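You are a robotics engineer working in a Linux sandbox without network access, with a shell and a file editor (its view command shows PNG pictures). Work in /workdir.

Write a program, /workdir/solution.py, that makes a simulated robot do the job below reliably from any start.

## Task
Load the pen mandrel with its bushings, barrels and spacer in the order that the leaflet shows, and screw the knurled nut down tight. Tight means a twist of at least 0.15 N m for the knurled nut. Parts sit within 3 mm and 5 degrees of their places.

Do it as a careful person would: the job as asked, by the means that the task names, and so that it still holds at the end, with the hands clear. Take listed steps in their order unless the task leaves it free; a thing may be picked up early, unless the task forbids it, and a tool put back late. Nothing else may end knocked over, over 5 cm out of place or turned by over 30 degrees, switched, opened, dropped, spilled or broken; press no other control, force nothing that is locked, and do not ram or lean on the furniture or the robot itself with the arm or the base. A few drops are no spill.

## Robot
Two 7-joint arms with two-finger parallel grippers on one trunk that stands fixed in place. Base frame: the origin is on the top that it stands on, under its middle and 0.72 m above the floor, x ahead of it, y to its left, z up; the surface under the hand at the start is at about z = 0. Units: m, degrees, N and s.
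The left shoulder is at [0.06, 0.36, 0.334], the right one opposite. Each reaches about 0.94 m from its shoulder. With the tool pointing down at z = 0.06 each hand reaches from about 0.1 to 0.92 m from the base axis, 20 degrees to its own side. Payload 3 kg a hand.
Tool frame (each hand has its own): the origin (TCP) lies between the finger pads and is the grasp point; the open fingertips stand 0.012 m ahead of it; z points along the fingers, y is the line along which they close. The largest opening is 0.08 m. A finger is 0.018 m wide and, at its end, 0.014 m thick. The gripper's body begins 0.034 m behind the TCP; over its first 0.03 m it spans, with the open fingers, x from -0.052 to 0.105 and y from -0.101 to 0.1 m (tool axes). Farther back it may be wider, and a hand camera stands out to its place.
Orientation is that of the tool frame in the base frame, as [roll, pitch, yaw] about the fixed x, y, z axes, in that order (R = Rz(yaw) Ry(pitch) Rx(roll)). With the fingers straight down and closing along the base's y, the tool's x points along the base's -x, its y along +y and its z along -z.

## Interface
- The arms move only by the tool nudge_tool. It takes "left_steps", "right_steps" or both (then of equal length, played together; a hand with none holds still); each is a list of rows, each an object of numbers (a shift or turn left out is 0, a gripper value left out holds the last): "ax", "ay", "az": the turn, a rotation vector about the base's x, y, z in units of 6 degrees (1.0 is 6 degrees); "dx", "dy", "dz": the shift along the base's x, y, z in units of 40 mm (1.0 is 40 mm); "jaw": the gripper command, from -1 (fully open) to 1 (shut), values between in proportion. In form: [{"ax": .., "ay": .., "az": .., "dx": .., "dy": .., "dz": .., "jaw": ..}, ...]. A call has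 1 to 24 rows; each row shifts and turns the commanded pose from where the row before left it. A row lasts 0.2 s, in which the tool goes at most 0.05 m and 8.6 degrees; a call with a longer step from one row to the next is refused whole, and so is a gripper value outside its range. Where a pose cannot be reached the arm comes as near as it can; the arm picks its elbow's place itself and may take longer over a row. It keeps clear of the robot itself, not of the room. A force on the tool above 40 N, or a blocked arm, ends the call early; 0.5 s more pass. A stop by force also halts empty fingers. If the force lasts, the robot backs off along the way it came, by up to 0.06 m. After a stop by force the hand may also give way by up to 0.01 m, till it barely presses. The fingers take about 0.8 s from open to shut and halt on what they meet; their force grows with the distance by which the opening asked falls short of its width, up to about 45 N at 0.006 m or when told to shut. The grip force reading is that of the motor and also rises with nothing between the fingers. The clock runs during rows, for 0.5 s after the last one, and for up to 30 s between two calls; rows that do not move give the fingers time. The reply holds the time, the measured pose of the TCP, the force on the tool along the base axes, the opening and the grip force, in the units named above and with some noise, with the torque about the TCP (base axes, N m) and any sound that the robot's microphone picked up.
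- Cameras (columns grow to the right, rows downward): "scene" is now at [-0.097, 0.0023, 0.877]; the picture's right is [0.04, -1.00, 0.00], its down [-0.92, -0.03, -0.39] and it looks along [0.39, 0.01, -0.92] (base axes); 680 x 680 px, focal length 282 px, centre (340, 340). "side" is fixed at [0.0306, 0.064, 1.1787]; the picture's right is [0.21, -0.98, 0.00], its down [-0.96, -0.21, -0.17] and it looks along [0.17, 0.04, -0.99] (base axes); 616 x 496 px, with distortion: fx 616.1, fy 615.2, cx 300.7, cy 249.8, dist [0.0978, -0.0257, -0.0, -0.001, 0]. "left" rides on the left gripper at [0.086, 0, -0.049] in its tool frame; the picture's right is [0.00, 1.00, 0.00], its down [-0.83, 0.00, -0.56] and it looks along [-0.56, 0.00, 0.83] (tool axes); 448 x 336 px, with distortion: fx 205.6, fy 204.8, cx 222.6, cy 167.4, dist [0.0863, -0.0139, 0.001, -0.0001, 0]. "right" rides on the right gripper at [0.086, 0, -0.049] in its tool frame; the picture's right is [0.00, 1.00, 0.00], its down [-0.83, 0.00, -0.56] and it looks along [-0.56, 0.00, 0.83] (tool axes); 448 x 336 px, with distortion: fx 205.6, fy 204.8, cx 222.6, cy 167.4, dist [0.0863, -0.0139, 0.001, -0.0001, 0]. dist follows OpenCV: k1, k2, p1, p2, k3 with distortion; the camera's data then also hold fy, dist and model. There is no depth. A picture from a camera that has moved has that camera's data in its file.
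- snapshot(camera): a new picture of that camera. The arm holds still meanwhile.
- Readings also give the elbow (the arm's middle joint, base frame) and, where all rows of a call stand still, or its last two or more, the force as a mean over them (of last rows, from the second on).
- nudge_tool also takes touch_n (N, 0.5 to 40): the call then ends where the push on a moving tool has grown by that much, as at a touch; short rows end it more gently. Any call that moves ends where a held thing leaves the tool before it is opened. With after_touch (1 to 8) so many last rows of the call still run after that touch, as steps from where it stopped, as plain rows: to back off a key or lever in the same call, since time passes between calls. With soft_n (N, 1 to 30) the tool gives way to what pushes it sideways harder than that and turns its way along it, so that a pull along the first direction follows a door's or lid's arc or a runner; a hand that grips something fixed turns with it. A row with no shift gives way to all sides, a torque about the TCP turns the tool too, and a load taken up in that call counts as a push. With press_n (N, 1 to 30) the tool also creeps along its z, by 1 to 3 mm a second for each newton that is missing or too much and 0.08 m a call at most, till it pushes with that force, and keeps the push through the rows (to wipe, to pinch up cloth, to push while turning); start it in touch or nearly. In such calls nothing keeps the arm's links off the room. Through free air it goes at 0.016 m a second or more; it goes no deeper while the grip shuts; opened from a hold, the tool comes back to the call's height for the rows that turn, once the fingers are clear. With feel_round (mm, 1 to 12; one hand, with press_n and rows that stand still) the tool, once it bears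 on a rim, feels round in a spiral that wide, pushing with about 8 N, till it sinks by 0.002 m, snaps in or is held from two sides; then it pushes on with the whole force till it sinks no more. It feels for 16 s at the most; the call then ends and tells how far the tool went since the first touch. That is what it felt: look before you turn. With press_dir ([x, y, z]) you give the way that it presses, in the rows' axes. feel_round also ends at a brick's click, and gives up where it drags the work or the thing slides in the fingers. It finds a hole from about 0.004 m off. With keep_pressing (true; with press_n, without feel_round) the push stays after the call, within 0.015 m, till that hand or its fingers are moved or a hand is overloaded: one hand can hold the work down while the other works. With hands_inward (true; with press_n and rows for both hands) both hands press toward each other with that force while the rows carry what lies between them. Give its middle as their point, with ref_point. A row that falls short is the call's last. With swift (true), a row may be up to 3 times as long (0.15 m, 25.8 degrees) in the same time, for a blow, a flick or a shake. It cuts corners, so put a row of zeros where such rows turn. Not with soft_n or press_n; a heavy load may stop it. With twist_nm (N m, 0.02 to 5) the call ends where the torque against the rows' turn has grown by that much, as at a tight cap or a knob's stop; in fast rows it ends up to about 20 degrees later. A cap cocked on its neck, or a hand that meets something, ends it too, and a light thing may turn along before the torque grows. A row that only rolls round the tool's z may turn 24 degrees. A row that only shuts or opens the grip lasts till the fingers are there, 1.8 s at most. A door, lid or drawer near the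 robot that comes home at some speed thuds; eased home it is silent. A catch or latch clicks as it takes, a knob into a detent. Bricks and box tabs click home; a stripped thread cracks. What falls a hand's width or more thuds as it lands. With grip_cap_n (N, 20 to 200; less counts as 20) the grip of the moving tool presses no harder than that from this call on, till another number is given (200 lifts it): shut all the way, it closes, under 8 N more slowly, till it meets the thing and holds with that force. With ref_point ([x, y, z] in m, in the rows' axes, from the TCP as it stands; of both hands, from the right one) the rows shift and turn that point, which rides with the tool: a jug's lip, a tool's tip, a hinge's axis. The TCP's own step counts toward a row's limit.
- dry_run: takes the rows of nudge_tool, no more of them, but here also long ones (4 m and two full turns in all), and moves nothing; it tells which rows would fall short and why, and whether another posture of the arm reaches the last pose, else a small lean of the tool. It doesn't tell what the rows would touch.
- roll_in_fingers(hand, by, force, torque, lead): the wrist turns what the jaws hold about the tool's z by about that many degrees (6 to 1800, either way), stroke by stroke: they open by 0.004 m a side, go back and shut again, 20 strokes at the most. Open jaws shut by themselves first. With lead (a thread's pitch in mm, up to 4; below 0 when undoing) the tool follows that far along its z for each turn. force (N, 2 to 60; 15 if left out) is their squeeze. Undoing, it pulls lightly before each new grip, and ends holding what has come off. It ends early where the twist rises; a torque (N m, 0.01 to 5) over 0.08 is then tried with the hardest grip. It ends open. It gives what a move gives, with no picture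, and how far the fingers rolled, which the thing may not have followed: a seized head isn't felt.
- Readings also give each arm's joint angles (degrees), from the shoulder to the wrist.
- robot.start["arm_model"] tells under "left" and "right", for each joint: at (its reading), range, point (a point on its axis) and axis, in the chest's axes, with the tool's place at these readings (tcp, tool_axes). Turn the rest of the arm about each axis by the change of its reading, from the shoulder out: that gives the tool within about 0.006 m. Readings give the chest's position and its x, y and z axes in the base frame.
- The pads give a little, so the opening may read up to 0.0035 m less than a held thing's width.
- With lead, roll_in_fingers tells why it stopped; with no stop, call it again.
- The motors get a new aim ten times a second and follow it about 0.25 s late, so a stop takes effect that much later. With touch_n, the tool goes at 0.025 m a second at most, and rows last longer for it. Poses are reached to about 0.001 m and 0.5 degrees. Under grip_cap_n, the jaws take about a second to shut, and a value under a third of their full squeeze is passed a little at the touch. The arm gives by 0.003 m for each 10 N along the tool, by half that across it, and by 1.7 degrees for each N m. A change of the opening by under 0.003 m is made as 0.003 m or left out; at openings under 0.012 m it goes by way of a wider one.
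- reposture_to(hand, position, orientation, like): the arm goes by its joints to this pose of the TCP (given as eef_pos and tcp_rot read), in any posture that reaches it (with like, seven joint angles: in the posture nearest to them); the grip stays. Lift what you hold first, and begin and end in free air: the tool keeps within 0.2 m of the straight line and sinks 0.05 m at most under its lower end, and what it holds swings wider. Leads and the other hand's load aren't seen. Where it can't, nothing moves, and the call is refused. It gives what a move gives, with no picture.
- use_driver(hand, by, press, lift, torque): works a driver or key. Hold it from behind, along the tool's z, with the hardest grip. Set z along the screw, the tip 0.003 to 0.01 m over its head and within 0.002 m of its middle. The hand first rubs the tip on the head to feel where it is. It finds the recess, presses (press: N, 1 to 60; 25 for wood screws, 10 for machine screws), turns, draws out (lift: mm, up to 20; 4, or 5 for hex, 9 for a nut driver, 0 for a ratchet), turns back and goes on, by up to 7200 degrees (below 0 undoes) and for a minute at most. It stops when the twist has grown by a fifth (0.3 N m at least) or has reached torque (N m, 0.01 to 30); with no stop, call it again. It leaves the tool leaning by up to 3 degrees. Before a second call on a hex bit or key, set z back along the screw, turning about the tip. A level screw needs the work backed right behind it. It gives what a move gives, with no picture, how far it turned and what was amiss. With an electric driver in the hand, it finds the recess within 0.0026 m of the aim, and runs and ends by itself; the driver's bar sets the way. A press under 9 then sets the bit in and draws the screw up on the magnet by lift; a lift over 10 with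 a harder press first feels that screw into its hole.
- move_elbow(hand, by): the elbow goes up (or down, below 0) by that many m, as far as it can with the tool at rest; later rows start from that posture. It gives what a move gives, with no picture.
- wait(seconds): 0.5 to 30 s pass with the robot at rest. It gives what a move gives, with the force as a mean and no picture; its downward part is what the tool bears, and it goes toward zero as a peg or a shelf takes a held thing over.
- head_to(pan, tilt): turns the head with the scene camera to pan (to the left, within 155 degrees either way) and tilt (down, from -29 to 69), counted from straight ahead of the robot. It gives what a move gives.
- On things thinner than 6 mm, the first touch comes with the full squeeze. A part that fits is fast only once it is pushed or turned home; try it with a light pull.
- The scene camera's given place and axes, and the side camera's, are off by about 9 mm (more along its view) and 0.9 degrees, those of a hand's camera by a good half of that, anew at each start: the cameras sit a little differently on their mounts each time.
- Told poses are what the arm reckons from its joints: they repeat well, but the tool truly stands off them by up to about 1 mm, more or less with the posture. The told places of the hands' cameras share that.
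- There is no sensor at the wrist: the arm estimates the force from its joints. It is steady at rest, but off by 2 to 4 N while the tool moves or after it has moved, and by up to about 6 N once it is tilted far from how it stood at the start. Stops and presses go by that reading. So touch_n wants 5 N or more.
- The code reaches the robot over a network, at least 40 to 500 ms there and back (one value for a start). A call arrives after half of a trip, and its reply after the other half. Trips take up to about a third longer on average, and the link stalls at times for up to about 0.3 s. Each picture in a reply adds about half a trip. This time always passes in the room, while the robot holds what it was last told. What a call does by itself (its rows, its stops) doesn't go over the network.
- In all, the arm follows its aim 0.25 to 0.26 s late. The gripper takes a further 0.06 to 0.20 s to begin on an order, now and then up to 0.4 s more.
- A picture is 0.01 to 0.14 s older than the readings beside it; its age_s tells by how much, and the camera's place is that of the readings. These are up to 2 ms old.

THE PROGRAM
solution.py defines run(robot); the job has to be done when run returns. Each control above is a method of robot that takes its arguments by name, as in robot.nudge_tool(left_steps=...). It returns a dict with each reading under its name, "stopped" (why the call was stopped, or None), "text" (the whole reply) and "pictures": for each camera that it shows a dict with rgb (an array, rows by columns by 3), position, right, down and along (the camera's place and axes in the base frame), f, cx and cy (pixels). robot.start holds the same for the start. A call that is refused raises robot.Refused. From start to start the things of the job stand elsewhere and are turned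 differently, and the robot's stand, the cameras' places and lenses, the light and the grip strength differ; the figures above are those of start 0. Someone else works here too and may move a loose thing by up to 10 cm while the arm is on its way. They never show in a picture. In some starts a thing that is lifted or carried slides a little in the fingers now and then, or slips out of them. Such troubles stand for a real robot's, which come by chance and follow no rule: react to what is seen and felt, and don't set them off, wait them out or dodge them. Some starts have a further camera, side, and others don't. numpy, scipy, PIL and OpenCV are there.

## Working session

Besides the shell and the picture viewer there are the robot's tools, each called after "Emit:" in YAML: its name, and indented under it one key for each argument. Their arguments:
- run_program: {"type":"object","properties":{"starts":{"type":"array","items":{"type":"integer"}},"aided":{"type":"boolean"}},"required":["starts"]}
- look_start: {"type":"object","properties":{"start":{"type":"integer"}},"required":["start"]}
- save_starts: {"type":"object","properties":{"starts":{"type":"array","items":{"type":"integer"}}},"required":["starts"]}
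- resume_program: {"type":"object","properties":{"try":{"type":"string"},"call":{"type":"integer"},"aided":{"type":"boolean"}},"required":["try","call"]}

Start 0 reads:
clock: 0.0
left_eef_pos: [0.4388, 0.4897, 0.3738]
left_tcp_rot: [180.0, 0.0, 179.9]
left_contact_force: [0.0, 0.0, 0.0]
left_torque: [0.0, 0.0, 0.0]
left_gripper_width: 0.08
left_finger_force: 0.0
left_joint angles: [-16.9, -27.7, -1.8, 140.3, -0.9, 67.4, -18.2]
left_elbow: [-0.0122, 0.3409, 0.6518]
right_eef_pos: [0.452, -0.36, 0.3899]
right_tcp_rot: [-179.9, 0.1, -179.9]
right_contact_force: [0.0, 0.0, 0.0]
right_torque: [0.0, 0.0, 0.0]
right_gripper_width: 0.08
right_finger_force: 0.0
right_joint angles: [0.7, -29.8, -0.6, 139.6, -0.4, 70.1, 0.3]
right_elbow: [-0.0249, -0.3619, 0.6491]
chest position: [-0.0001, 0.0, 0.3339]
chest axes: [[1.0, 0.0, 0.0], [0.0, 1.0, 0.0], [0.0, 0.0, 1.0]]
head pan, tilt: [2.0, 67.1]
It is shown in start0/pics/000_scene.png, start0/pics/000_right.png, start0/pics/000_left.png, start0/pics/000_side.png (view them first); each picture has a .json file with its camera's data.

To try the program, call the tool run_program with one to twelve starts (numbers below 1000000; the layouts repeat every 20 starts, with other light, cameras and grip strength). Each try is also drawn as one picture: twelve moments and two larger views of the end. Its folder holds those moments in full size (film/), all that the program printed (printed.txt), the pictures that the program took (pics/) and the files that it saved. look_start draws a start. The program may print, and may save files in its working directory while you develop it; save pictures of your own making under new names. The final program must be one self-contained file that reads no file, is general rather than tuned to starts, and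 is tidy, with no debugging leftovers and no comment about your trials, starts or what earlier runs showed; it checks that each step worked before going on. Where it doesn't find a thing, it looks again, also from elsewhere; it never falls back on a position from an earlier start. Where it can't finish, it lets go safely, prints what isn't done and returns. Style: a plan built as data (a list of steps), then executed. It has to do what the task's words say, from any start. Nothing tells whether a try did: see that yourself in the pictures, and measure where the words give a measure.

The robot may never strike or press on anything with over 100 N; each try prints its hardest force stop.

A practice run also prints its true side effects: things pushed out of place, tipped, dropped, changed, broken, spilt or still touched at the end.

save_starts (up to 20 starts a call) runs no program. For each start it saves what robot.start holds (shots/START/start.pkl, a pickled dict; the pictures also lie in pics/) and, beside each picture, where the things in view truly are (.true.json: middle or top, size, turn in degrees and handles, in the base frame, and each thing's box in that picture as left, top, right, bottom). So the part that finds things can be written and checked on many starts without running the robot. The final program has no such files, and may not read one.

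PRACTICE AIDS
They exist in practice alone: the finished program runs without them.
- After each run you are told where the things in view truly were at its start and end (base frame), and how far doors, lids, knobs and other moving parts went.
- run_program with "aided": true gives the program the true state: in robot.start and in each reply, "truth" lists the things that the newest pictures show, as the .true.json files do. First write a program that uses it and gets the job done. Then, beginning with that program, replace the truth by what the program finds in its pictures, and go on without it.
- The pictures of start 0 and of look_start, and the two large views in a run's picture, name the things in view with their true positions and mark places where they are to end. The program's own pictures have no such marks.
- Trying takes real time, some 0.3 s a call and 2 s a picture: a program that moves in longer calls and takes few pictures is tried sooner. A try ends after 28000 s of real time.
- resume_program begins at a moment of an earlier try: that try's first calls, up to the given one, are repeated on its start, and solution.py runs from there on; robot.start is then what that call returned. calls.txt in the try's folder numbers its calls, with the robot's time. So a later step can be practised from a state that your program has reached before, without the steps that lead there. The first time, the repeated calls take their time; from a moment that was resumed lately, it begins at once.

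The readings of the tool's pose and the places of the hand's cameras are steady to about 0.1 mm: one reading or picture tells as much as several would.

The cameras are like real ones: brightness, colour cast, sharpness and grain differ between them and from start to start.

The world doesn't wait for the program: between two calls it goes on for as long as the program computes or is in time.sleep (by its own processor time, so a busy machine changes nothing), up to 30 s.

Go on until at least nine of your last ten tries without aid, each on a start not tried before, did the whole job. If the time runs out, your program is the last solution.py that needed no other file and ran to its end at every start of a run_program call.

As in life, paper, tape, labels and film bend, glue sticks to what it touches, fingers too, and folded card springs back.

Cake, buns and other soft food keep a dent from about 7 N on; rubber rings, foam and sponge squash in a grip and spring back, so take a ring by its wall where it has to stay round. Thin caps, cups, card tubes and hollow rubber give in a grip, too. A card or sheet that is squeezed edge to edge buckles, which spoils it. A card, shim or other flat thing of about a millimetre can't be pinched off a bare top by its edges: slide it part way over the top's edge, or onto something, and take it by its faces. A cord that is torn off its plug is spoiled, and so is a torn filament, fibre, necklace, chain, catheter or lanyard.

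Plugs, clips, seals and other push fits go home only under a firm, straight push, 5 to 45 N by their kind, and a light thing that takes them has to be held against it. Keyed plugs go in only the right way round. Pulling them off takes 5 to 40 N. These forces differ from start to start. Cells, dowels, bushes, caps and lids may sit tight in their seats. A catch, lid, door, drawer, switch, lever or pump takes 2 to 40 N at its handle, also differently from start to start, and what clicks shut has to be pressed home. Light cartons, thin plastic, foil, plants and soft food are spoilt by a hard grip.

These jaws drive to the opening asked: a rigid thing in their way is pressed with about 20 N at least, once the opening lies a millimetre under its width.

```bash
cd /workdir; ls -laR . | head -50; cat start0/pics/*.json; nproc; free -g; python3 -c "import cv2, scipy, numpy, sys; print(cv2.__version__, scipy.__version__, numpy.__version__, sys.version)"
```

```text
.:
total 16
drwxr-xr-x  4 agent agent 4096 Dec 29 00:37 .
drwxr-xr-x 22 root  root  4096 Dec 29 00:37 ..
drwxr-xr-x  2 agent agent 4096 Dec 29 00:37 pics
drwxr-xr-x  3 agent agent 4096 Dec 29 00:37 start0

./pics:
total 8
drwxr-xr-x 2 agent agent 4096 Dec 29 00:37 .
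drwxr-xr-x 4 agent agent 4096 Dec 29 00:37 ..

./start0:
total 12
drwxr-xr-x 3 agent agent 4096 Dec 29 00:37 .
drwxr-xr-x 4 agent agent 4096 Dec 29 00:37 ..
drwxr-xr-x 2 agent agent 4096 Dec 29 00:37 pics

./start0/pics:
total 1492
drwxr-xr-x 2 agent agent   4096 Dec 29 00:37 .
drwxr-xr-x 3 agent agent   4096 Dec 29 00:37 ..
-rw-r--r-- 1 agent agent    275 Jan  1  1970 000_left.json
-rw-r--r-- 1 agent agent 190475 Jan  1  1970 000_left.png
-rw-r--r-- 1 agent agent    276 Jan  1  1970 000_right.json
-rw-r--r-- 1 agent agent 176946 Jan  1  1970 000_right.png
-rw-r--r-- 1 agent agent    196 Jan  1  1970 000_scene.json
-rw-r--r-- 1 agent agent 682611 Jan  1  1970 000_scene.png
-rw-r--r-- 1 agent agent    271 Jan  1  1970 000_side.json
-rw-r--r-- 1 agent agent 443001 Jan  1  1970 000_side.png
{"position": [0.3529, 0.4898, 0.4226], "right": [0.0018, 1.0, -0.0003], "down": [0.8261, -0.0013, 0.5636], "along": [0.5636, -0.0012, -0.8261], "f": 205.6, "cx": 222.6, "cy": 167.4, "fy": 204.8, "dist": [0.0863, -0.0139, 0.001, -0.0001, 0], "model": "radial", "age_s": 0.049}{"position": [0.3665, -0.3618, 0.4387], "right": [-0.0005, 1.0, -0.0021], "down": [0.8255, 0.0015, 0.5643], "along": [0.5644, -0.0014, -0.8255], "f": 205.6, "cx": 222.6, "cy": 167.4, "fy": 204.8, "dist": [0.0863, -0.0139, 0.001, -0.0001, 0], "model": "radial", "age_s": 0.036}{"position": [-0.097, 0.0023, 0.877], "right": [0.0356, -0.9994, 0.0], "down": [-0.9205, -0.0328, -0.3893], "along": [0.389, 0.0139, -0.9211], "f": 282.4, "cx": 340.0, "cy": 340.0, "age_s": 0.024}{"position": [0.0306, 0.064, 1.1787], "right": [0.209, -0.9779, 0.0], "down": [-0.9635, -0.206, -0.1711], "along": [0.1674, 0.0358, -0.9852], "f": 616.1, "cx": 300.7, "cy": 249.8, "fy": 615.2, "dist": [0.0978, -0.0257, -0.0, -0.001, 0], "model": "radial",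 "age_s": 0.023}2
               total        used        free      shared  buff/cache   available
Mem:               3           0           3           0           0           3
Swap:              0           0           0
4.12.0 1.16.1 2.3.5 3.13.15 (main, Aug  5 2026, 12:25:43) [GCC 15.3.0]
```

View /workdir/start0/pics/000_scene.png

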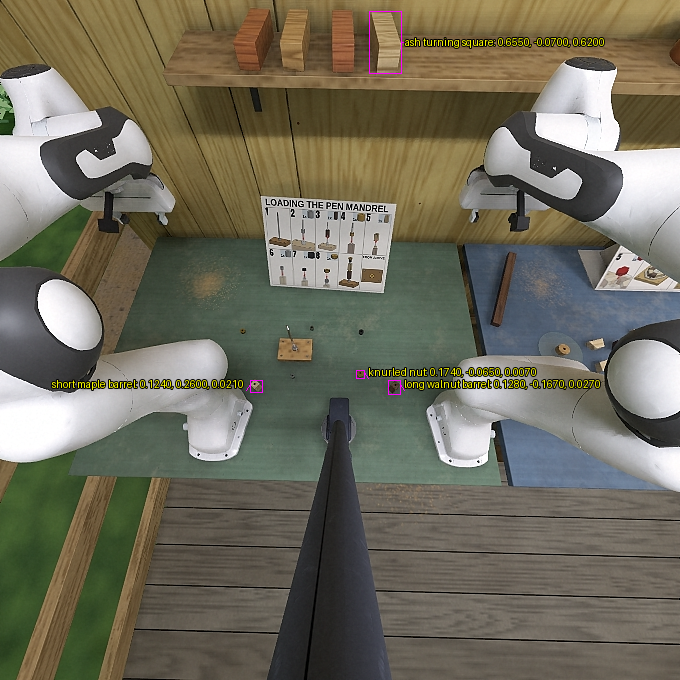

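View /workdir/start0/pics/000_right.png

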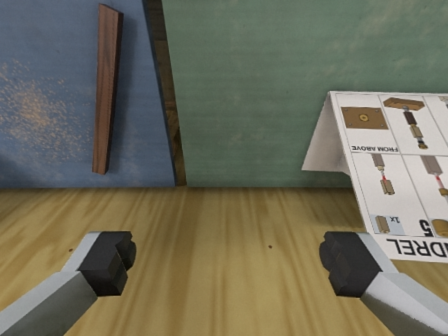

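View /workdir/start0/pics/000_left.png

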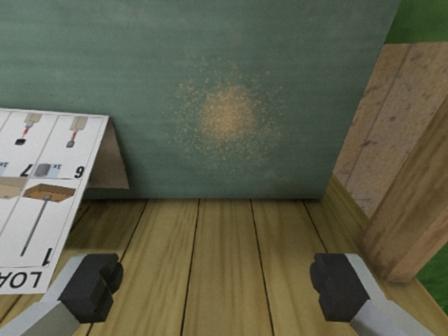

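View /workdir/start0/pics/000_side.png

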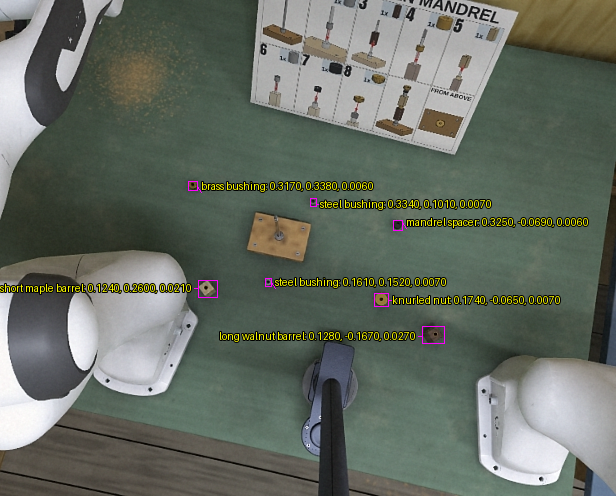

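Emit:
save_starts:
  starts: [0,1,2,3,4,5,6,7,8,9,10,11,12,13,14,15,16,17,18,19]

```text
shots/0: start.pkl, pics/000_scene.true.json, pics/000_right.true.json, pics/000_left.true.json, pics/000_side.true.json
shots/1: start.pkl, pics/000_scene.true.json, pics/000_right.true.json, pics/000_left.true.json, pics/000_side.true.json
shots/2: start.pkl, pics/000_scene.true.json, pics/000_right.true.json, pics/000_left.true.json, pics/000_side.true.json
shots/3: start.pkl, pics/000_scene.true.json, pics/000_right.true.json, pics/000_left.true.json, pics/000_side.true.json
shots/4: start.pkl, pics/000_scene.true.json, pics/000_right.true.json, pics/000_left.true.json, pics/000_side.true.json
shots/5: start.pkl, pics/000_scene.true.json, pics/000_right.true.json, pics/000_left.true.json, pics/000_side.true.json
shots/6: start.pkl, pics/000_scene.true.json, pics/000_right.true.json, pics/000_left.true.json, pics/000_side.true.json
shots/7: start.pkl, pics/000_scene.true.json, pics/000_right.true.json, pics/000_left.true.json, pics/000_side.true.json
shots/8: start.pkl, pics/000_scene.true.json, pics/000_right.true.json, pics/000_left.true.json, pics/000_side.true.json
shots/9: start.pkl, pics/000_scene.true.json, pics/000_right.true.json, pics/000_left.true.json, pics/000_side.true.json
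shots/10: start.pkl, pics/000_scene.true.json, pics/000_right.true.json, pics/000_left.true.json, pics/000_side.true.json
shots/11: start.pkl, pics/000_scene.true.json, pics/000_right.true.json, pics/000_left.true.json, pics/000_side.true.json
shots/12: start.pkl, pics/000_scene.true.json, pics/000_right.true.json, pics/000_left.true.json, pics/000_side.true.json
shots/13: start.pkl, pics/000_scene.true.json, pics/000_right.true.json, pics/000_left.true.json, pics/000_side.true.json
shots/14: start.pkl, pics/000_scene.true.json, pics/000_right.true.json, pics/000_left.true.json, pics/000_side.true.json
shots/15: start.pkl, pics/000_scene.true.json, pics/000_right.true.json, pics/000_left.true.json, pics/000_side.true.json
shots/16: start.pkl, pics/000_scene.true.json, pics/000_right.true.json, pics/000_left.true.json, pics/000_side.true.json
shots/17: start.pkl, pics/000_scene.true.json, pics/000_right.true.json, pics/000_left.true.json, pics/000_side.true.json
shots/18: start.pkl, pics/000_scene.true.json, pics/000_right.true.json, pics/000_left.true.json, pics/000_side.true.json
shots/19: start.pkl, pics/000_scene.true.json, pics/000_right.true.json, pics/000_left.true.json, pics/000_side.true.json
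```

```bash
cd /workdir; ls -R shots/0 shots/1; cat shots/0/pics/000_side.true.json; echo; cat shots/0/pics/000_scene.true.json; python3 -c "
import pickle
d=pickle.load(open('shots/0/start.pkl','rb'))
for k,v in d.items():
    if k=='pictures':
        for c,p in v.items(): print(c,{a:(b if a!='rgb' else b.shape) for a,b in p.items()})
    else: print(k,repr(v))
"
```

```text
shots/0:
pics
start.pkl

shots/0/pics:
000_left.json
000_left.png
000_left.true.json
000_right.json
000_right.png
000_right.true.json
000_scene.json
000_scene.png
000_scene.true.json
000_side.json
000_side.png
000_side.true.json

shots/1:
pics
start.pkl

shots/1/pics:
000_left.json
000_left.png
000_left.true.json
000_right.json
000_right.png
000_right.true.json
000_scene.json
000_scene.png
000_scene.true.json
000_side.json
000_side.png
000_side.true.json
{"time_s": 0.0, "things": [{"name": "steel bushing", "centre": [0.161, 0.152, 0.007], "size": [0.013, 0.013, 0.014], "yaw": -148.0, "tilt": 0, "foot_top_z": [0.0, 0.014], "box": [265, 278, 271, 286]}, {"name": "long walnut barrel", "centre": [0.128, -0.167, 0.027], "size": [0.021, 0.021, 0.053], "yaw": 45.0, "tilt": 0, "foot_top_z": [0.0, 0.053], "box": [422, 326, 444, 343]}, {"name": "brass bushing", "centre": [0.317, 0.338, 0.006], "size": [0.016, 0.016, 0.012], "yaw": -6.0, "tilt": 0, "foot_top_z": [0.0, 0.012], "box": [188, 181, 197, 190]}, {"name": "short maple barrel", "centre": [0.124, 0.26, 0.021], "size": [0.021, 0.021, 0.041], "yaw": -130.0, "tilt": 0, "foot_top_z": [0.0, 0.041], "box": [198, 280, 217, 297]}, {"name": "steel bushing", "centre": [0.334, 0.101, 0.007], "size": [0.013, 0.013, 0.014], "yaw": -31.0, "tilt": 0, "foot_top_z": [0.0, 0.014], "box": [310, 198, 316, 206]}, {"name": "mandrel spacer", "centre": [0.325, -0.069, 0.006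], "size": [0.017, 0.017, 0.012], "yaw": 131.0, "tilt": 0, "foot_top_z": [0.0, 0.012], "box": [393, 220, 402, 230]}, {"name": "knurled nut", "centre": [0.174, -0.065, 0.007], "size": [0.024, 0.024, 0.014], "yaw": -161.0, "tilt": 0, "foot_top_z": [0.0, 0.014], "box": [374, 293, 388, 306]}, {"name": "ash turning square", "centre": [0.655, -0.07, 0.62], "size": [0.04, 0.14, 0.04], "yaw": -85.0, "tilt": 0, "foot_top_z": [0.6, 0.64]}]}
{"time_s": 0.0, "things": [{"name": "steel bushing", "centre": [0.161, 0.152, 0.007], "size": [0.013, 0.013, 0.014], "yaw": -148.0, "tilt": 0, "foot_top_z": [0.0, 0.014]}, {"name": "long walnut barrel", "centre": [0.128, -0.167, 0.027], "size": [0.021, 0.021, 0.053], "yaw": 45.0, "tilt": 0, "foot_top_z": [0.0, 0.053], "box": [388, 380, 400, 394]}, {"name": "brass bushing", "centre": [0.317, 0.338, 0.006], "size": [0.016, 0.016, 0.012], "yaw": -6.0, "tilt": 0, "foot_top_z": [0.0, 0.012]}, {"name": "short maple barrel", "centre": [0.124, 0.26, 0.021], "size": [0.021, 0.021, 0.041], "yaw": -130.0, "tilt": 0, "foot_top_z": [0.0, 0.041], "box": [250, 380, 262, 392]}, {"name": "steel bushing", "centre": [0.334, 0.101, 0.007], "size": [0.013, 0.013, 0.014], "yaw": -31.0, "tilt": 0, "foot_top_z": [0.0, 0.014]}, {"name": "mandrel spacer", "centre": [0.325, -0.069, 0.006], "size": [0.017, 0.017, 0.012], "yaw": 131.0, "tilt": 0, "foot_top_z": [0.0, 0.012]}, {"name": "knurled nut", "centre": [0.174, -0.065, 0.007], "size": [0.024, 0.024, 0.014], "yaw": -161.0, "tilt": 0, "foot_top_z": [0.0, 0.014], "box": [356, 370, 364, 378]}, {"name": "ash turning square", "centre": [0.655, -0.07, 0.62], "size": [0.04, 0.14, 0.04], "yaw": -85.0, "tilt": 0, "foot_top_z": [0.6, 0.64], "box": [369, 11, 401, 73]}]}stopped None
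text 'clock: 0.0\nleft_eef_pos: [0.4388, 0.4897, 0.3738]\nleft_tcp_rot: [180.0, 0.0, 179.9]\nleft_contact_force: [0.0, 0.0, 0.0]\nleft_torque: [0.0, 0.0, 0.0]\nleft_gripper_width: 0.08\nleft_finger_force: 0.0\nleft_joint angles: [-16.9, -27.7, -1.8, 140.3, -0.9, 67.4, -18.2]\nleft_elbow: [-0.0122, 0.3409, 0.6518]\nright_eef_pos: [0.452, -0.36, 0.3899]\nright_tcp_rot: [-179.9, 0.1, -179.9]\nright_contact_force: [0.0, 0.0, 0.0]\nright_torque: [0.0, 0.0, 0.0]\nright_gripper_width: 0.08\nright_finger_force: 0.0\nright_joint angles: [0.7, -29.8, -0.6, 139.6, -0.4, 70.1, 0.3]\nright_elbow: [-0.0249, -0.3619, 0.6491]\nchest position: [-0.0001, 0.0, 0.3339]\nchest axes: [[1.0, 0.0, 0.0], [0.0, 1.0, 0.0], [0.0, 0.0, 1.0]]\nhead pan, tilt: [2.0, 67.1]'
clock 0.0
left_eef_pos [0.4388, 0.4897, 0.3738]
left_tcp_rot [180.0, 0.0, 179.9]
left_contact_force [0.0, 0.0, 0.0]
left_torque [0.0, 0.0, 0.0]
left_gripper_width 0.08
left_finger_force 0.0
left_joint angles [-16.9, -27.7, -1.8, 140.3, -0.9, 67.4, -18.2]
left_elbow [-0.0122, 0.3409, 0.6518]
right_eef_pos [0.452, -0.36, 0.3899]
right_tcp_rot [-179.9, 0.1, -179.9]
right_contact_force [0.0, 0.0, 0.0]
right_torque [0.0, 0.0, 0.0]
right_gripper_width 0.08
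right_finger_force 0.0
right_joint angles [0.7, -29.8, -0.6, 139.6, -0.4, 70.1, 0.3]
right_elbow [-0.0249, -0.3619, 0.6491]
chest position [-0.0001, 0.0, 0.3339]
chest axes [[1.0, 0.0, 0.0], [0.0, 1.0, 0.0], [0.0, 0.0, 1.0]]
head pan, tilt [2.0, 67.1]
scene {'position': array([-0.097 ,  0.0023,  0.877 ]), 'right': array([ 0.0356, -0.9994,  0.    ]), 'down': array([-0.9205, -0.0328, -0.3893]), 'along': array([ 0.389 ,  0.0139, -0.9211]), 'f': 282.4, 'cx': 340.0, 'cy': 340.0, 'age_s': 0.024, 'rgb': (680, 680, 3)}
right {'position': array([ 0.3665, -0.3618,  0.4387]), 'right': array([-5.0e-04,  1.0e+00, -2.1e-03]), 'down': array([0.8255, 0.0015, 0.5643]), 'along': array([ 0.5644, -0.0014, -0.8255]), 'f': 205.6, 'cx': 222.6, 'cy': 167.4, 'fy': 204.8, 'dist': array([ 0.0863, -0.0139,  0.001 , -0.0001,  0.    ]), 'model': 'radial', 'age_s': 0.036, 'rgb': (336, 448, 3)}
left {'position': array([0.3529, 0.4898, 0.4226]), 'right': array([ 1.8e-03,  1.0e+00, -3.0e-04]), 'down': array([ 0.8261, -0.0013,  0.5636]), 'along': array([ 0.5636, -0.0012, -0.8261]), 'f': 205.6, 'cx': 222.6, 'cy': 167.4, 'fy': 204.8, 'dist': array([ 0.0863, -0.0139,  0.001 , -0.0001,  0.    ]), 'model': 'radial', 'age_s': 0.049, 'rgb': (336, 448, 3)}
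side {'position': array([0.0306, 0.064 , 1.1787]), 'right': array([ 0.209 , -0.9779,  0.    ]), 'down': array([-0.9635, -0.206 , -0.1711]), 'along': array([ 0.1674,  0.0358, -0.9852]), 'f': 616.1, 'cx': 300.7, 'cy': 249.8, 'fy': 615.2, 'dist': array([ 0.0978, -0.0257, -0.    , -0.001 ,  0.    ]), 'model': 'radial', 'age_s': 0.023, 'rgb': (496, 616, 3)}
arm_model {'left': {'at': [-16.9, -27.72, -1.77, 140.31, -0.91, 67.39, -18.16], 'range': [[-164.0, 164.0], [-99.0, 99.0], [-164.0, 164.0], [6.0, 174.0], [-164.0, 164.0], [-33.0, 179.0], [-209.0, 119.0]], 'point': [[0.06, 0.36, 0.0], [0.06, 0.36, 0.0], [-0.0806, 0.3173, 0.2798], [-0.0115, 0.3409, 0.3181], [0.3551, 0.4623, 0.2467], [0.3551, 0.4623, 0.2467], [0.4388, 0.4897, 0.1397]], 'axis': [[0.0, 0.0, -1.0], [-0.2907, 0.9568, 0.0], [0.445, 0.1352, -0.8853], [-0.3166, 0.9484, -0.0143], [-0.8774, -0.2871, 0.3843], [-0.3109, 0.9504, 0.0003], [-0.0001, -0.0003, 1.0]], 'slides': [False, False, False, False, False, False, False], 'tcp': [0.4388, 0.4897, 0.0397], 'tool_axes': [[-1.0, 0.0009, -0.0001], [0.0009, 1.0, 0.0003], [0.0001, 0.0003, -1.0]]}, 'right': {'at': [0.75, -29.78, -0.61, 139.6, -0.42, 70.11, 0.27], 'range': [[-164.0, 164.0], [-99.0, 99.0], [-164.0, 164.0], [6.0, 174.0], [-164.0, 164.0], [-33.0, 179.0], [-209.0, 119.0]], 'point': [[0.06, -0.36, 0.0], [0.06, -0.36, 0.0], [-0.0969, -0.3621, 0.2743], [-0.0253, -0.362, 0.3153], [0.3639, -0.3602, 0.2627], [0.3639, -0.3602, 0.2627], [0.452, -0.3598, 0.1558]], 'axis': [[0.0, 0.0, 1.0], [-0.0131, 0.9999, 0.0], [-0.4967, -0.0065, 0.8679], [-0.0039, 1.0, 0.0053], [0.9408, 0.0054, -0.339], [-0.0064, 1.0, -0.0016], [0.0013, -0.0016, -1.0]], 'slides': [False, False, False, False, False, False, False], 'tcp': [0.4521, -0.36, 0.0558], 'tool_axes': [[-1.0, -0.0016, -0.0012], [-0.0016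, 1.0, -0.0016], [0.0013, -0.0016, -1.0]]}}
```

```bash
cd /workdir; mkdir -p dev; cat > dev/montage.py <<'E'
import pickle, cv2, numpy as np, json
ims=[]
for s in range(20):
    d=pickle.load(open(f'shots/{s}/start.pkl','rb'))
    im=d['pictures']['scene']['rgb'][150:480,140:540].copy()
    cv2.putText(im,str(s),(5,25),0,1,(255,0,0),2)
    ims.append(im)
    print(s,list(d['pictures']),d['left_eef_pos'],d['right_eef_pos'],d['head pan, tilt'],d['pictures']['scene']['position'],d['pictures']['scene']['f'],d['pictures']['scene']['rgb'].shape, d['pictures']['left']['f'],d['pictures']['left']['rgb'].shape)
for k in range(2):
    rows=[np.hstack(ims[k*10+i*4:k*10+i*4+4]) for i in range(2)]+[np.hstack(ims[k*10+8:k*10+10]+[ims[0]*0]*2)]
    cv2.imwrite(f'dev/m{k}.png',np.vstack(rows)[:,:,::-1])
for s in range(20):
    t=json.load(open(f'shots/{s}/pics/000_scene.true.json'))
    print(s,[(x['name'],x['centre'],x['size']) for x in t['things']])
E
python3 dev/montage.py
```

```text
0 ['scene', 'right', 'left', 'side'] [0.4388, 0.4897, 0.3738] [0.452, -0.36, 0.3899] [2.0, 67.1] [-0.097   0.0023  0.877 ] 282.4 (680, 680, 3) 205.6 (336, 448, 3)
1 ['scene', 'right', 'left', 'side'] [0.4107, 0.0027, 0.403] [0.3775, -0.3035, 0.4638] [-6.8, 62.9] [-0.0915 -0.0082  0.8819] 289.1 (680, 680, 3) 205.6 (336, 448, 3)
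2 ['scene', 'right', 'left', 'side'] [0.4445, 0.457, 0.4678] [0.4851, -0.0034, 0.3951] [12.9, 68.1] [-0.1     0.0138  0.8759] 281.3 (680, 680, 3) 205.6 (336, 448, 3)
3 ['scene', 'right', 'left', 'side'] [0.4574, 0.162, 0.3902] [0.4306, -0.2235, 0.4336] [9.4, 68.4] [-0.0998  0.01    0.8757] 323.3 (680, 680, 3) 205.6 (336, 448, 3)
4 ['scene', 'right', 'left', 'side'] [0.4477, 0.2787, 0.4635] [0.4044, -0.0716, 0.4339] [18.8, 69.2] [-0.1033  0.0193  0.8747] 255.8 (680, 680, 3) 205.6 (336, 448, 3)
5 ['scene', 'right', 'left', 'side'] [0.5104, 0.3871, 0.3945] [0.4518, -0.3604, 0.3891] [-4.5, 68.8] [-0.0996 -0.0047  0.8753] 312.8 (680, 680, 3) 205.6 (336, 448, 3)
6 ['scene', 'right', 'left', 'side'] [0.4189, 0.525, 0.3758] [0.409, 0.0365, 0.4507] [26.8, 68.4] [-0.1056  0.0276  0.8755] 254.7 (680, 680, 3) 205.6 (336, 448, 3)
7 ['scene', 'right', 'left', 'side'] [0.4546, 0.4875, 0.4771] [0.4845, 0.0203, 0.4752] [5.5, 66.7] [-0.0967  0.0062  0.8775] 277.2 (680, 680, 3) 205.6 (336, 448, 3)
8 ['scene', 'right', 'left', 'side'] [0.4231, 0.4119, 0.46] [0.4844, -0.0059, 0.3764] [10.1, 65.9] [-0.0962  0.0114  0.8784] 263.5 (680, 680, 3) 205.6 (336, 448, 3)
9 ['scene', 'right', 'left', 'side'] [0.4447, 0.4024, 0.3689] [0.4849, -0.0105, 0.416] [11.4, 60.7] [-0.0892  0.0143  0.8847] 268.0 (680, 680, 3) 205.6 (336, 448, 3)
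10 ['scene', 'right', 'left', 'side'] [0.422, 0.2396, 0.4695] [0.5048, -0.1095, 0.4398] [1.1, 68.8] [-0.0994  0.0012  0.8753] 306.8 (680, 680, 3) 205.6 (336, 448, 3)
11 ['scene', 'right', 'left', 'side'] [0.4072, 0.4485, 0.3909] [0.4833, 0.0452, 0.4265] [23.1, 66.8] [-0.1015  0.025   0.8774] 254.1 (680, 680, 3) 205.6 (336, 448, 3)
12 ['scene', 'right', 'left', 'side'] [0.4172, 0.4752, 0.414] [0.485, -0.0081, 0.4393] [18.3, 65.8] [-0.0984  0.0204  0.8784] 312.4 (680, 680, 3) 205.6 (336, 448, 3)
13 ['scene', 'right', 'left', 'side'] [0.395, 0.474, 0.4273] [0.4781, 0.0821, 0.3967] [25.9, 65.9] [-0.1017  0.0284  0.8784] 331.6 (680, 680, 3) 205.6 (336, 448, 3)
14 ['scene', 'right', 'left', 'side'] [0.4483, 0.3861, 0.3725] [0.4037, -0.0757, 0.4411] [-2.8, 69.3] [-0.1003 -0.0029  0.8747] 334.9 (680, 680, 3) 205.6 (336, 448, 3)
15 ['scene', 'right', 'left', 'side'] [0.409, 0.0386, 0.3979] [0.4368, -0.3562, 0.4031] [-5.5, 67.5] [-0.0979 -0.006   0.8766] 292.1 (680, 680, 3) 205.6 (336, 448, 3)
16 ['scene', 'right', 'left', 'side'] [0.3866, 0.4963, 0.426] [0.485, -0.0204, 0.3776] [24.9, 63.8] [-0.0985  0.0286  0.8808] 270.4 (680, 680, 3) 205.6 (336, 448, 3)
17 ['scene', 'right', 'left', 'side'] [0.4449, 0.4474, 0.383] [0.4847, -0.0012, 0.3967] [22.0, 66.8] [-0.1012  0.0238  0.8774] 258.7 (680, 680, 3) 205.6 (336, 448, 3)
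18 ['scene', 'right', 'left', 'side'] [0.4952, 0.2978, 0.4341] [0.4569, -0.1625, 0.3933] [12.6, 64.9] [-0.0953  0.0145  0.8795] 349.2 (680, 680, 3) 205.6 (336, 448, 3)
19 ['scene', 'right', 'left', 'side'] [0.4676, 0.3923, 0.4176] [0.4822, -0.0533, 0.4118] [7.0, 62.4] [-0.0907  0.0085  0.8826] 327.2 (680, 680, 3) 205.6 (336, 448, 3)
0 [('steel bushing', [0.161, 0.152, 0.007], [0.013, 0.013, 0.014]), ('long walnut barrel', [0.128, -0.167, 0.027], [0.021, 0.021, 0.053]), ('brass bushing', [0.317, 0.338, 0.006], [0.016, 0.016, 0.012]), ('short maple barrel', [0.124, 0.26, 0.021], [0.021, 0.021, 0.041]), ('steel bushing', [0.334, 0.101, 0.007], [0.013, 0.013, 0.014]), ('mandrel spacer', [0.325, -0.069, 0.006], [0.017, 0.017, 0.012]), ('knurled nut', [0.174, -0.065, 0.007], [0.024, 0.024, 0.014]), ('ash turning square', [0.655, -0.07, 0.62], [0.04, 0.14, 0.04])]
1 [('steel bushing', [0.221, 0.095, 0.007], [0.013, 0.013, 0.014]), ('long walnut barrel', [0.252, -0.184, 0.027], [0.021, 0.021, 0.053]), ('brass bushing', [0.207, -0.113, 0.006], [0.016, 0.016, 0.012]), ('short maple barrel', [0.149, 0.195, 0.021], [0.021, 0.021, 0.041]), ('steel bushing', [0.322, -0.18, 0.007], [0.013, 0.013, 0.014]), ('mandrel spacer', [0.144, -0.18, 0.006], [0.017, 0.017, 0.012]), ('knurled nut', [0.305, -0.219, 0.007], [0.024, 0.024, 0.014]), ('ash turning square', [0.605, -0.22, 0.62], [0.04, 0.14, 0.04]), ('cherry turning square', [0.605, 0.03, 0.62], [0.04, 0.14, 0.04]), ('oak turning square', [0.605, -0.05, 0.62], [0.04, 0.14, 0.04]), ('cedar turning square', [0.605, -0.14, 0.62], [0.04, 0.14, 0.04]), ('pen mandrel leaflet', [0.571, -0.113, 0.133], [0.42, 0.193, 0.265])]
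2 [('steel bushing', [0.319, 0.095, 0.007], [0.013, 0.013, 0.014]), ('long walnut barrel', [0.142, -0.105, 0.027], [0.021, 0.021, 0.053]), ('brass bushing', [0.349, 0.156, 0.006], [0.016, 0.016, 0.012]), ('short maple barrel', [0.2, 0.159, 0.021], [0.021, 0.021, 0.041]), ('steel bushing', [0.405, 0.046, 0.007], [0.013, 0.013, 0.014]), ('mandrel spacer', [0.261, -0.019, 0.006], [0.017, 0.017, 0.012]), ('knurled nut', [0.195, 0.065, 0.007], [0.024, 0.024, 0.014]), ('cedar turning square', [0.655, 0.01, 0.62], [0.04, 0.14, 0.04]), ('ash turning square', [0.655, -0.07, 0.62], [0.04, 0.14, 0.04]), ('oak turning square', [0.655, 0.1, 0.62], [0.04, 0.14, 0.04]), ('pen mandrel leaflet', [0.568, 0.081, 0.133], [0.42, 0.193, 0.265]), ('cherry turning square', [0.655, 0.18, 0.62], [0.04, 0.14, 0.04])]
3 [('steel bushing', [0.223, 0.164, 0.007], [0.013, 0.013, 0.014]), ('long walnut barrel', [0.12, -0.224, 0.027], [0.021, 0.021, 0.053]), ('brass bushing', [0.301, 0.042, 0.006], [0.016, 0.016, 0.012]), ('short maple barrel', [0.15, 0.26, 0.021], [0.021, 0.021, 0.041]), ('steel bushing', [0.279, -0.192, 0.007], [0.013, 0.013, 0.014]), ('mandrel spacer', [0.465, -0.129, 0.006], [0.017, 0.017, 0.012]), ('knurled nut', [0.111, -0.066, 0.007], [0.024, 0.024, 0.014]), ('ash turning square', [0.605, -0.22, 0.62], [0.04, 0.14, 0.04]), ('cedar turning square', [0.605, -0.14, 0.62], [0.04, 0.14, 0.04]), ('cherry turning square', [0.605, 0.03, 0.62], [0.04, 0.14, 0.04]), ('oak turning square', [0.605, -0.05, 0.62], [0.04, 0.14, 0.04]), ('pen mandrel leaflet', [0.533, 0.129, 0.133], [0.42, 0.193, 0.265])]
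4 [('steel bushing', [0.299, -0.01, 0.007], [0.013, 0.013, 0.014]), ('long walnut barrel', [0.276, 0.205, 0.027], [0.021, 0.021, 0.053]), ('brass bushing', [0.337, 0.075, 0.006], [0.016, 0.016, 0.012]), ('short maple barrel', [0.194, 0.213, 0.021], [0.021, 0.021, 0.041]), ('steel bushing', [0.303, 0.169, 0.007], [0.013, 0.013, 0.014]), ('mandrel spacer', [0.154, -0.028, 0.006], [0.017, 0.017, 0.012]), ('knurled nut', [0.346, 0.006, 0.007], [0.024, 0.024, 0.014]), ('cherry turning square', [0.605, 0.13, 0.62], [0.04, 0.14, 0.04]), ('cedar turning square', [0.605, -0.04, 0.62], [0.04, 0.14, 0.04]), ('oak turning square', [0.605, 0.05, 0.62], [0.04, 0.14, 0.04]), ('pen mandrel leaflet', [0.538, 0.175, 0.133], [0.42, 0.193, 0.265])]
5 [('steel bushing', [0.129, 0.038, 0.007], [0.013, 0.013, 0.014]), ('long walnut barrel', [0.071, -0.074, 0.027], [0.021, 0.021, 0.053]), ('brass bushing', [0.167, 0.192, 0.006], [0.016, 0.016, 0.012]), ('short maple barrel', [0.128, 0.266, 0.021], [0.021, 0.021, 0.041]), ('steel bushing', [0.212, -0.09, 0.007], [0.013, 0.013, 0.014]), ('mandrel spacer', [0.141, -0.132, 0.006], [0.017, 0.017, 0.012]), ('knurled nut', [0.136, -0.034, 0.007], [0.024, 0.024, 0.014]), ('pen mandrel leaflet', [0.53, 0.228, 0.133], [0.42, 0.193, 0.265]), ('cherry turning square', [0.605, 0.13, 0.62], [0.04, 0.14, 0.04]), ('ash turning square', [0.605, -0.12, 0.62], [0.04, 0.14, 0.04]), ('oak turning square', [0.605, 0.05, 0.62], [0.04, 0.14, 0.04]), ('cedar turning square', [0.605, -0.04, 0.62], [0.04, 0.14, 0.04])]
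6 [('steel bushing', [0.172, 0.079, 0.007], [0.013, 0.013, 0.014]), ('long walnut barrel', [0.2, 0.026, 0.027], [0.021, 0.021, 0.053]), ('brass bushing', [0.122, 0.177, 0.006], [0.016, 0.016, 0.012]), ('short maple barrel', [0.173, 0.164, 0.021], [0.021, 0.021, 0.041]), ('steel bushing', [0.104, 0.101, 0.007], [0.013, 0.013, 0.014]), ('mandrel spacer', [0.239, 0.061, 0.006], [0.017, 0.017, 0.012]), ('knurled nut', [0.338, 0.077, 0.007], [0.024, 0.024, 0.014]), ('oak turning square', [0.655, 0.1, 0.62], [0.04, 0.14, 0.04]), ('ash turning square', [0.655, -0.07, 0.62], [0.04, 0.14, 0.04]), ('cherry turning square', [0.655, 0.18, 0.62], [0.04, 0.14, 0.04]), ('pen mandrel leaflet', [0.546, 0.158, 0.133], [0.42, 0.193, 0.265])]
7 [('steel bushing', [0.374, 0.218, 0.007], [0.013, 0.013, 0.014]), ('long walnut barrel', [0.23, 0.013, 0.027], [0.021, 0.021, 0.053]), ('brass bushing', [0.364, 0.334, 0.006], [0.016, 0.016, 0.012]), ('short maple barrel', [0.271, 0.347, 0.021], [0.021, 0.021, 0.041]), ('steel bushing', [0.26, -0.162, 0.007], [0.013, 0.013, 0.014]), ('mandrel spacer', [0.156, 0.151, 0.006], [0.017, 0.017, 0.012]), ('knurled nut', [0.362, 0.118, 0.007], [0.024, 0.024, 0.014]), ('oak turning square', [0.655, 0.1, 0.62], [0.04, 0.14, 0.04]), ('cherry turning square', [0.655, 0.18, 0.62], [0.04, 0.14, 0.04])]
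8 [('steel bushing', [0.24, 0.238, 0.007], [0.013, 0.013, 0.014]), ('long walnut barrel', [0.175, 0.027, 0.027], [0.021, 0.021, 0.053]), ('brass bushing', [0.178, 0.145, 0.006], [0.016, 0.016, 0.012]), ('short maple barrel', [0.345, 0.174, 0.021], [0.021, 0.021, 0.041]), ('steel bushing', [0.402, 0.042, 0.007], [0.013, 0.013, 0.014]), ('mandrel spacer', [0.189, -0.042, 0.006], [0.017, 0.017, 0.012]), ('knurled nut', [0.351, -0.004, 0.007], [0.024, 0.024, 0.014]), ('cedar turning square', [0.655, 0.01, 0.62], [0.04, 0.14, 0.04]), ('ash turning square', [0.655, -0.07, 0.62], [0.04, 0.14, 0.04]), ('pen mandrel leaflet', [0.554, 0.062, 0.133], [0.42, 0.193, 0.265]), ('oak turning square', [0.655, 0.1, 0.62], [0.04, 0.14, 0.04]), ('cherry turning square', [0.655, 0.18, 0.62], [0.04, 0.14, 0.04])]
9 [('steel bushing', [0.206, 0.038, 0.007], [0.013, 0.013, 0.014]), ('long walnut barrel', [0.365, 0.328, 0.027], [0.021, 0.021, 0.053]), ('brass bushing', [0.325, 0.151, 0.006], [0.016, 0.016, 0.012]), ('short maple barrel', [0.331, 0.27, 0.021], [0.021, 0.021, 0.041]), ('steel bushing', [0.192, 0.162, 0.007], [0.013, 0.013, 0.014]), ('mandrel spacer', [0.257, 0.302, 0.006], [0.017, 0.017, 0.012]), ('knurled nut', [0.416, 0.072, 0.007], [0.024, 0.024, 0.014]), ('cedar turning square', [0.655, 0.01, 0.62], [0.04, 0.14, 0.04]), ('ash turning square', [0.655, -0.07, 0.62], [0.04, 0.14, 0.04]), ('oak turning square', [0.655, 0.1, 0.62], [0.04, 0.14, 0.04]), ('cherry turning square', [0.655, 0.18, 0.62], [0.04, 0.14, 0.04]), ('pen mandrel leaflet', [0.568, 0.199, 0.133], [0.42, 0.193, 0.265])]
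10 [('steel bushing', [0.361, -0.023, 0.007], [0.013, 0.013, 0.014]), ('long walnut barrel', [0.165, 0.144, 0.027], [0.021, 0.021, 0.053]), ('brass bushing', [0.23, 0.283, 0.006], [0.016, 0.016, 0.012]), ('short maple barrel', [0.278, 0.337, 0.021], [0.021, 0.021, 0.041]), ('steel bushing', [0.193, -0.147, 0.007], [0.013, 0.013, 0.014]), ('mandrel spacer', [0.055, 0.097, 0.006], [0.017, 0.017, 0.012]), ('knurled nut', [0.149, -0.029, 0.007], [0.024, 0.024, 0.014]), ('ash turning square', [0.655, -0.07, 0.62], [0.04, 0.14, 0.04]), ('cedar turning square', [0.655, 0.01, 0.62], [0.04, 0.14, 0.04]), ('cherry turning square', [0.655, 0.18, 0.62], [0.04, 0.14, 0.04]), ('oak turning square', [0.655, 0.1, 0.62], [0.04, 0.14, 0.04]), ('pen mandrel leaflet', [0.536, 0.259, 0.133], [0.42, 0.193, 0.265])]
11 [('steel bushing', [0.301, 0.292, 0.007], [0.013, 0.013, 0.014]), ('long walnut barrel', [0.096, -0.125, 0.027], [0.021, 0.021, 0.053]), ('brass bushing', [0.279, 0.34, 0.006], [0.016, 0.016, 0.012]), ('short maple barrel', [0.309, 0.381, 0.021], [0.021, 0.021, 0.041]), ('steel bushing', [0.277, 0.238, 0.007], [0.013, 0.013, 0.014]), ('mandrel spacer', [0.421, -0.038, 0.006], [0.017, 0.017, 0.012]), ('knurled nut', [0.123, 0.058, 0.007], [0.024, 0.024, 0.014]), ('cedar turning square', [0.655, 0.01, 0.62], [0.04, 0.14, 0.04]), ('oak turning square', [0.655, 0.1, 0.62], [0.04, 0.14, 0.04]), ('ash turning square', [0.655, -0.07, 0.62], [0.04, 0.14, 0.04]), ('cherry turning square', [0.655, 0.18, 0.62], [0.04, 0.14, 0.04]), ('pen mandrel leaflet', [0.56, 0.173, 0.133], [0.42, 0.193, 0.265])]
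12 [('steel bushing', [0.358, 0.12, 0.007], [0.013, 0.013, 0.014]), ('long walnut barrel', [0.202, 0.05, 0.027], [0.021, 0.021, 0.053]), ('brass bushing', [0.341, 0.176, 0.006], [0.016, 0.016, 0.012]), ('short maple barrel', [0.128, 0.122, 0.021], [0.021, 0.021, 0.041]), ('steel bushing', [0.347, 0.089, 0.007], [0.013, 0.013, 0.014]), ('mandrel spacer', [0.148, 0.209, 0.006], [0.017, 0.017, 0.012]), ('knurled nut', [0.427, 0.185, 0.007], [0.024, 0.024, 0.014]), ('oak turning square', [0.655, 0.1, 0.62], [0.04, 0.14, 0.04]), ('cherry turning square', [0.655, 0.18, 0.62], [0.04, 0.14, 0.04]), ('pen mandrel leaflet', [0.593, 0.26, 0.133], [0.42, 0.193, 0.265])]
13 [('steel bushing', [0.262, 0.457, 0.007], [0.013, 0.013, 0.014]), ('long walnut barrel', [0.423, 0.139, 0.027], [0.021, 0.021, 0.053]), ('brass bushing', [0.298, 0.234, 0.006], [0.016, 0.016, 0.012]), ('short maple barrel', [0.336, 0.155, 0.021], [0.021, 0.021, 0.041]), ('steel bushing', [0.253, 0.029, 0.007], [0.013, 0.013, 0.014]), ('mandrel spacer', [0.158, 0.008, 0.006], [0.017, 0.017, 0.012]), ('knurled nut', [0.157, 0.119, 0.007], [0.024, 0.024, 0.014]), ('oak turning square', [0.655, 0.1, 0.62], [0.04, 0.14, 0.04]), ('cedar turning square', [0.655, 0.01, 0.62], [0.04, 0.14, 0.04]), ('cherry turning square', [0.655, 0.18, 0.62], [0.04, 0.14, 0.04]), ('ash turning square', [0.655, -0.07, 0.62], [0.04, 0.14, 0.04]), ('pen mandrel leaflet', [0.611, 0.08, 0.133], [0.42, 0.193, 0.265])]
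14 [('steel bushing', [0.126, 0.022, 0.007], [0.013, 0.013, 0.014]), ('long walnut barrel', [0.263, 0.086, 0.027], [0.021, 0.021, 0.053]), ('brass bushing', [0.267, 0.212, 0.006], [0.016, 0.016, 0.012]), ('short maple barrel', [0.187, -0.166, 0.021], [0.021, 0.021, 0.041]), ('steel bushing', [0.195, 0.122, 0.007], [0.013, 0.013, 0.014]), ('mandrel spacer', [0.176, -0.295, 0.006], [0.017, 0.017, 0.012]), ('knurled nut', [0.143, -0.108, 0.007], [0.024, 0.024, 0.014]), ('pen mandrel leaflet', [0.552, 0.079, 0.133], [0.42, 0.193, 0.265])]
15 [('steel bushing', [0.238, -0.156, 0.007], [0.013, 0.013, 0.014]), ('long walnut barrel', [0.232, -0.212, 0.027], [0.021, 0.021, 0.053]), ('brass bushing', [0.264, 0.018, 0.006], [0.016, 0.016, 0.012]), ('short maple barrel', [0.196, 0.113, 0.021], [0.021, 0.021, 0.041]), ('steel bushing', [0.17, 0.063, 0.007], [0.013, 0.013, 0.014]), ('mandrel spacer', [0.293, -0.167, 0.006], [0.017, 0.017, 0.012]), ('knurled nut', [0.325, -0.302, 0.007], [0.024, 0.024, 0.014]), ('ash turning square', [0.605, -0.27, 0.62], [0.04, 0.14, 0.04]), ('cherry turning square', [0.605, -0.02, 0.62], [0.04, 0.14, 0.04]), ('cedar turning square', [0.605, -0.19, 0.62], [0.04, 0.14, 0.04]), ('oak turning square', [0.605, -0.1, 0.62], [0.04, 0.14, 0.04]), ('pen mandrel leaflet', [0.548, -0.023, 0.133], [0.42, 0.193, 0.265])]
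16 [('steel bushing', [0.285, 0.24, 0.007], [0.013, 0.013, 0.014]), ('long walnut barrel', [0.328, 0.249, 0.027], [0.021, 0.021, 0.053]), ('brass bushing', [0.368, 0.076, 0.006], [0.016, 0.016, 0.012]), ('short maple barrel', [0.183, 0.318, 0.021], [0.021, 0.021, 0.041]), ('steel bushing', [0.326, 0.109, 0.007], [0.013, 0.013, 0.014]), ('mandrel spacer', [0.353, -0.058, 0.006], [0.017, 0.017, 0.012]), ('knurled nut', [0.345, 0.155, 0.007], [0.024, 0.024, 0.014]), ('cedar turning square', [0.655, 0.01, 0.62], [0.04, 0.14, 0.04]), ('ash turning square', [0.655, -0.07, 0.62], [0.04, 0.14, 0.04]), ('oak turning square', [0.655, 0.1, 0.62], [0.04, 0.14, 0.04]), ('pen mandrel leaflet', [0.578, 0.154, 0.133], [0.42, 0.193, 0.265]), ('cherry turning square', [0.655, 0.18, 0.62], [0.04, 0.14, 0.04])]
17 [('steel bushing', [0.181, 0.18, 0.007], [0.013, 0.013, 0.014]), ('long walnut barrel', [0.329, 0.189, 0.027], [0.021, 0.021, 0.053]), ('brass bushing', [0.359, 0.32, 0.006], [0.016, 0.016, 0.012]), ('short maple barrel', [0.275, 0.293, 0.021], [0.021, 0.021, 0.041]), ('steel bushing', [0.152, 0.014, 0.007], [0.013, 0.013, 0.014]), ('mandrel spacer', [0.303, -0.036, 0.006], [0.017, 0.017, 0.012]), ('knurled nut', [0.192, -0.098, 0.007], [0.024, 0.024, 0.014]), ('cedar turning square', [0.655, 0.01, 0.62], [0.04, 0.14, 0.04]), ('ash turning square', [0.655, -0.07, 0.62], [0.04, 0.14, 0.04]), ('oak turning square', [0.655, 0.1, 0.62], [0.04, 0.14, 0.04]), ('cherry turning square', [0.655, 0.18, 0.62], [0.04, 0.14, 0.04]), ('pen mandrel leaflet', [0.6, 0.035, 0.133], [0.42, 0.193, 0.265])]
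18 [('steel bushing', [0.216, -0.073, 0.007], [0.013, 0.013, 0.014]), ('long walnut barrel', [0.198, 0.026, 0.027], [0.021, 0.021, 0.053]), ('brass bushing', [0.261, 0.236, 0.006], [0.016, 0.016, 0.012]), ('short maple barrel', [0.326, 0.358, 0.021], [0.021, 0.021, 0.041]), ('steel bushing', [0.305, -0.17, 0.007], [0.013, 0.013, 0.014]), ('mandrel spacer', [0.412, 0.157, 0.006], [0.017, 0.017, 0.012]), ('knurled nut', [0.274, -0.085, 0.007], [0.024, 0.024, 0.014]), ('cherry turning square', [0.655, 0.18, 0.62], [0.04, 0.14, 0.04]), ('oak turning square', [0.655, 0.1, 0.62], [0.04, 0.14, 0.04]), ('ash turning square', [0.655, -0.07, 0.62], [0.04, 0.14, 0.04]), ('cedar turning square', [0.655, 0.01, 0.62], [0.04, 0.14, 0.04]), ('pen mandrel leaflet', [0.584, 0.04, 0.133], [0.42, 0.193, 0.265])]
19 [('steel bushing', [0.233, 0.046, 0.007], [0.013, 0.013, 0.014]), ('long walnut barrel', [0.21, -0.152, 0.027], [0.021, 0.021, 0.053]), ('brass bushing', [0.347, 0.062, 0.006], [0.016, 0.016, 0.012]), ('short maple barrel', [0.148, 0.065, 0.021], [0.021, 0.021, 0.041]), ('steel bushing', [0.18, 0.228, 0.007], [0.013, 0.013, 0.014]), ('mandrel spacer', [0.251, -0.116, 0.006], [0.017, 0.017, 0.012]), ('knurled nut', [0.209, -0.068, 0.007], [0.024, 0.024, 0.014]), ('ash turning square', [0.655, -0.07, 0.62], [0.04, 0.14, 0.04]), ('cedar turning square', [0.655, 0.01, 0.62], [0.04, 0.14, 0.04]), ('oak turning square', [0.655, 0.1, 0.62], [0.04, 0.14, 0.04]), ('cherry turning square', [0.655, 0.18, 0.62], [0.04, 0.14, 0.04]), ('pen mandrel leaflet', [0.584, 0.141, 0.133], [0.42, 0.193, 0.265])]
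```

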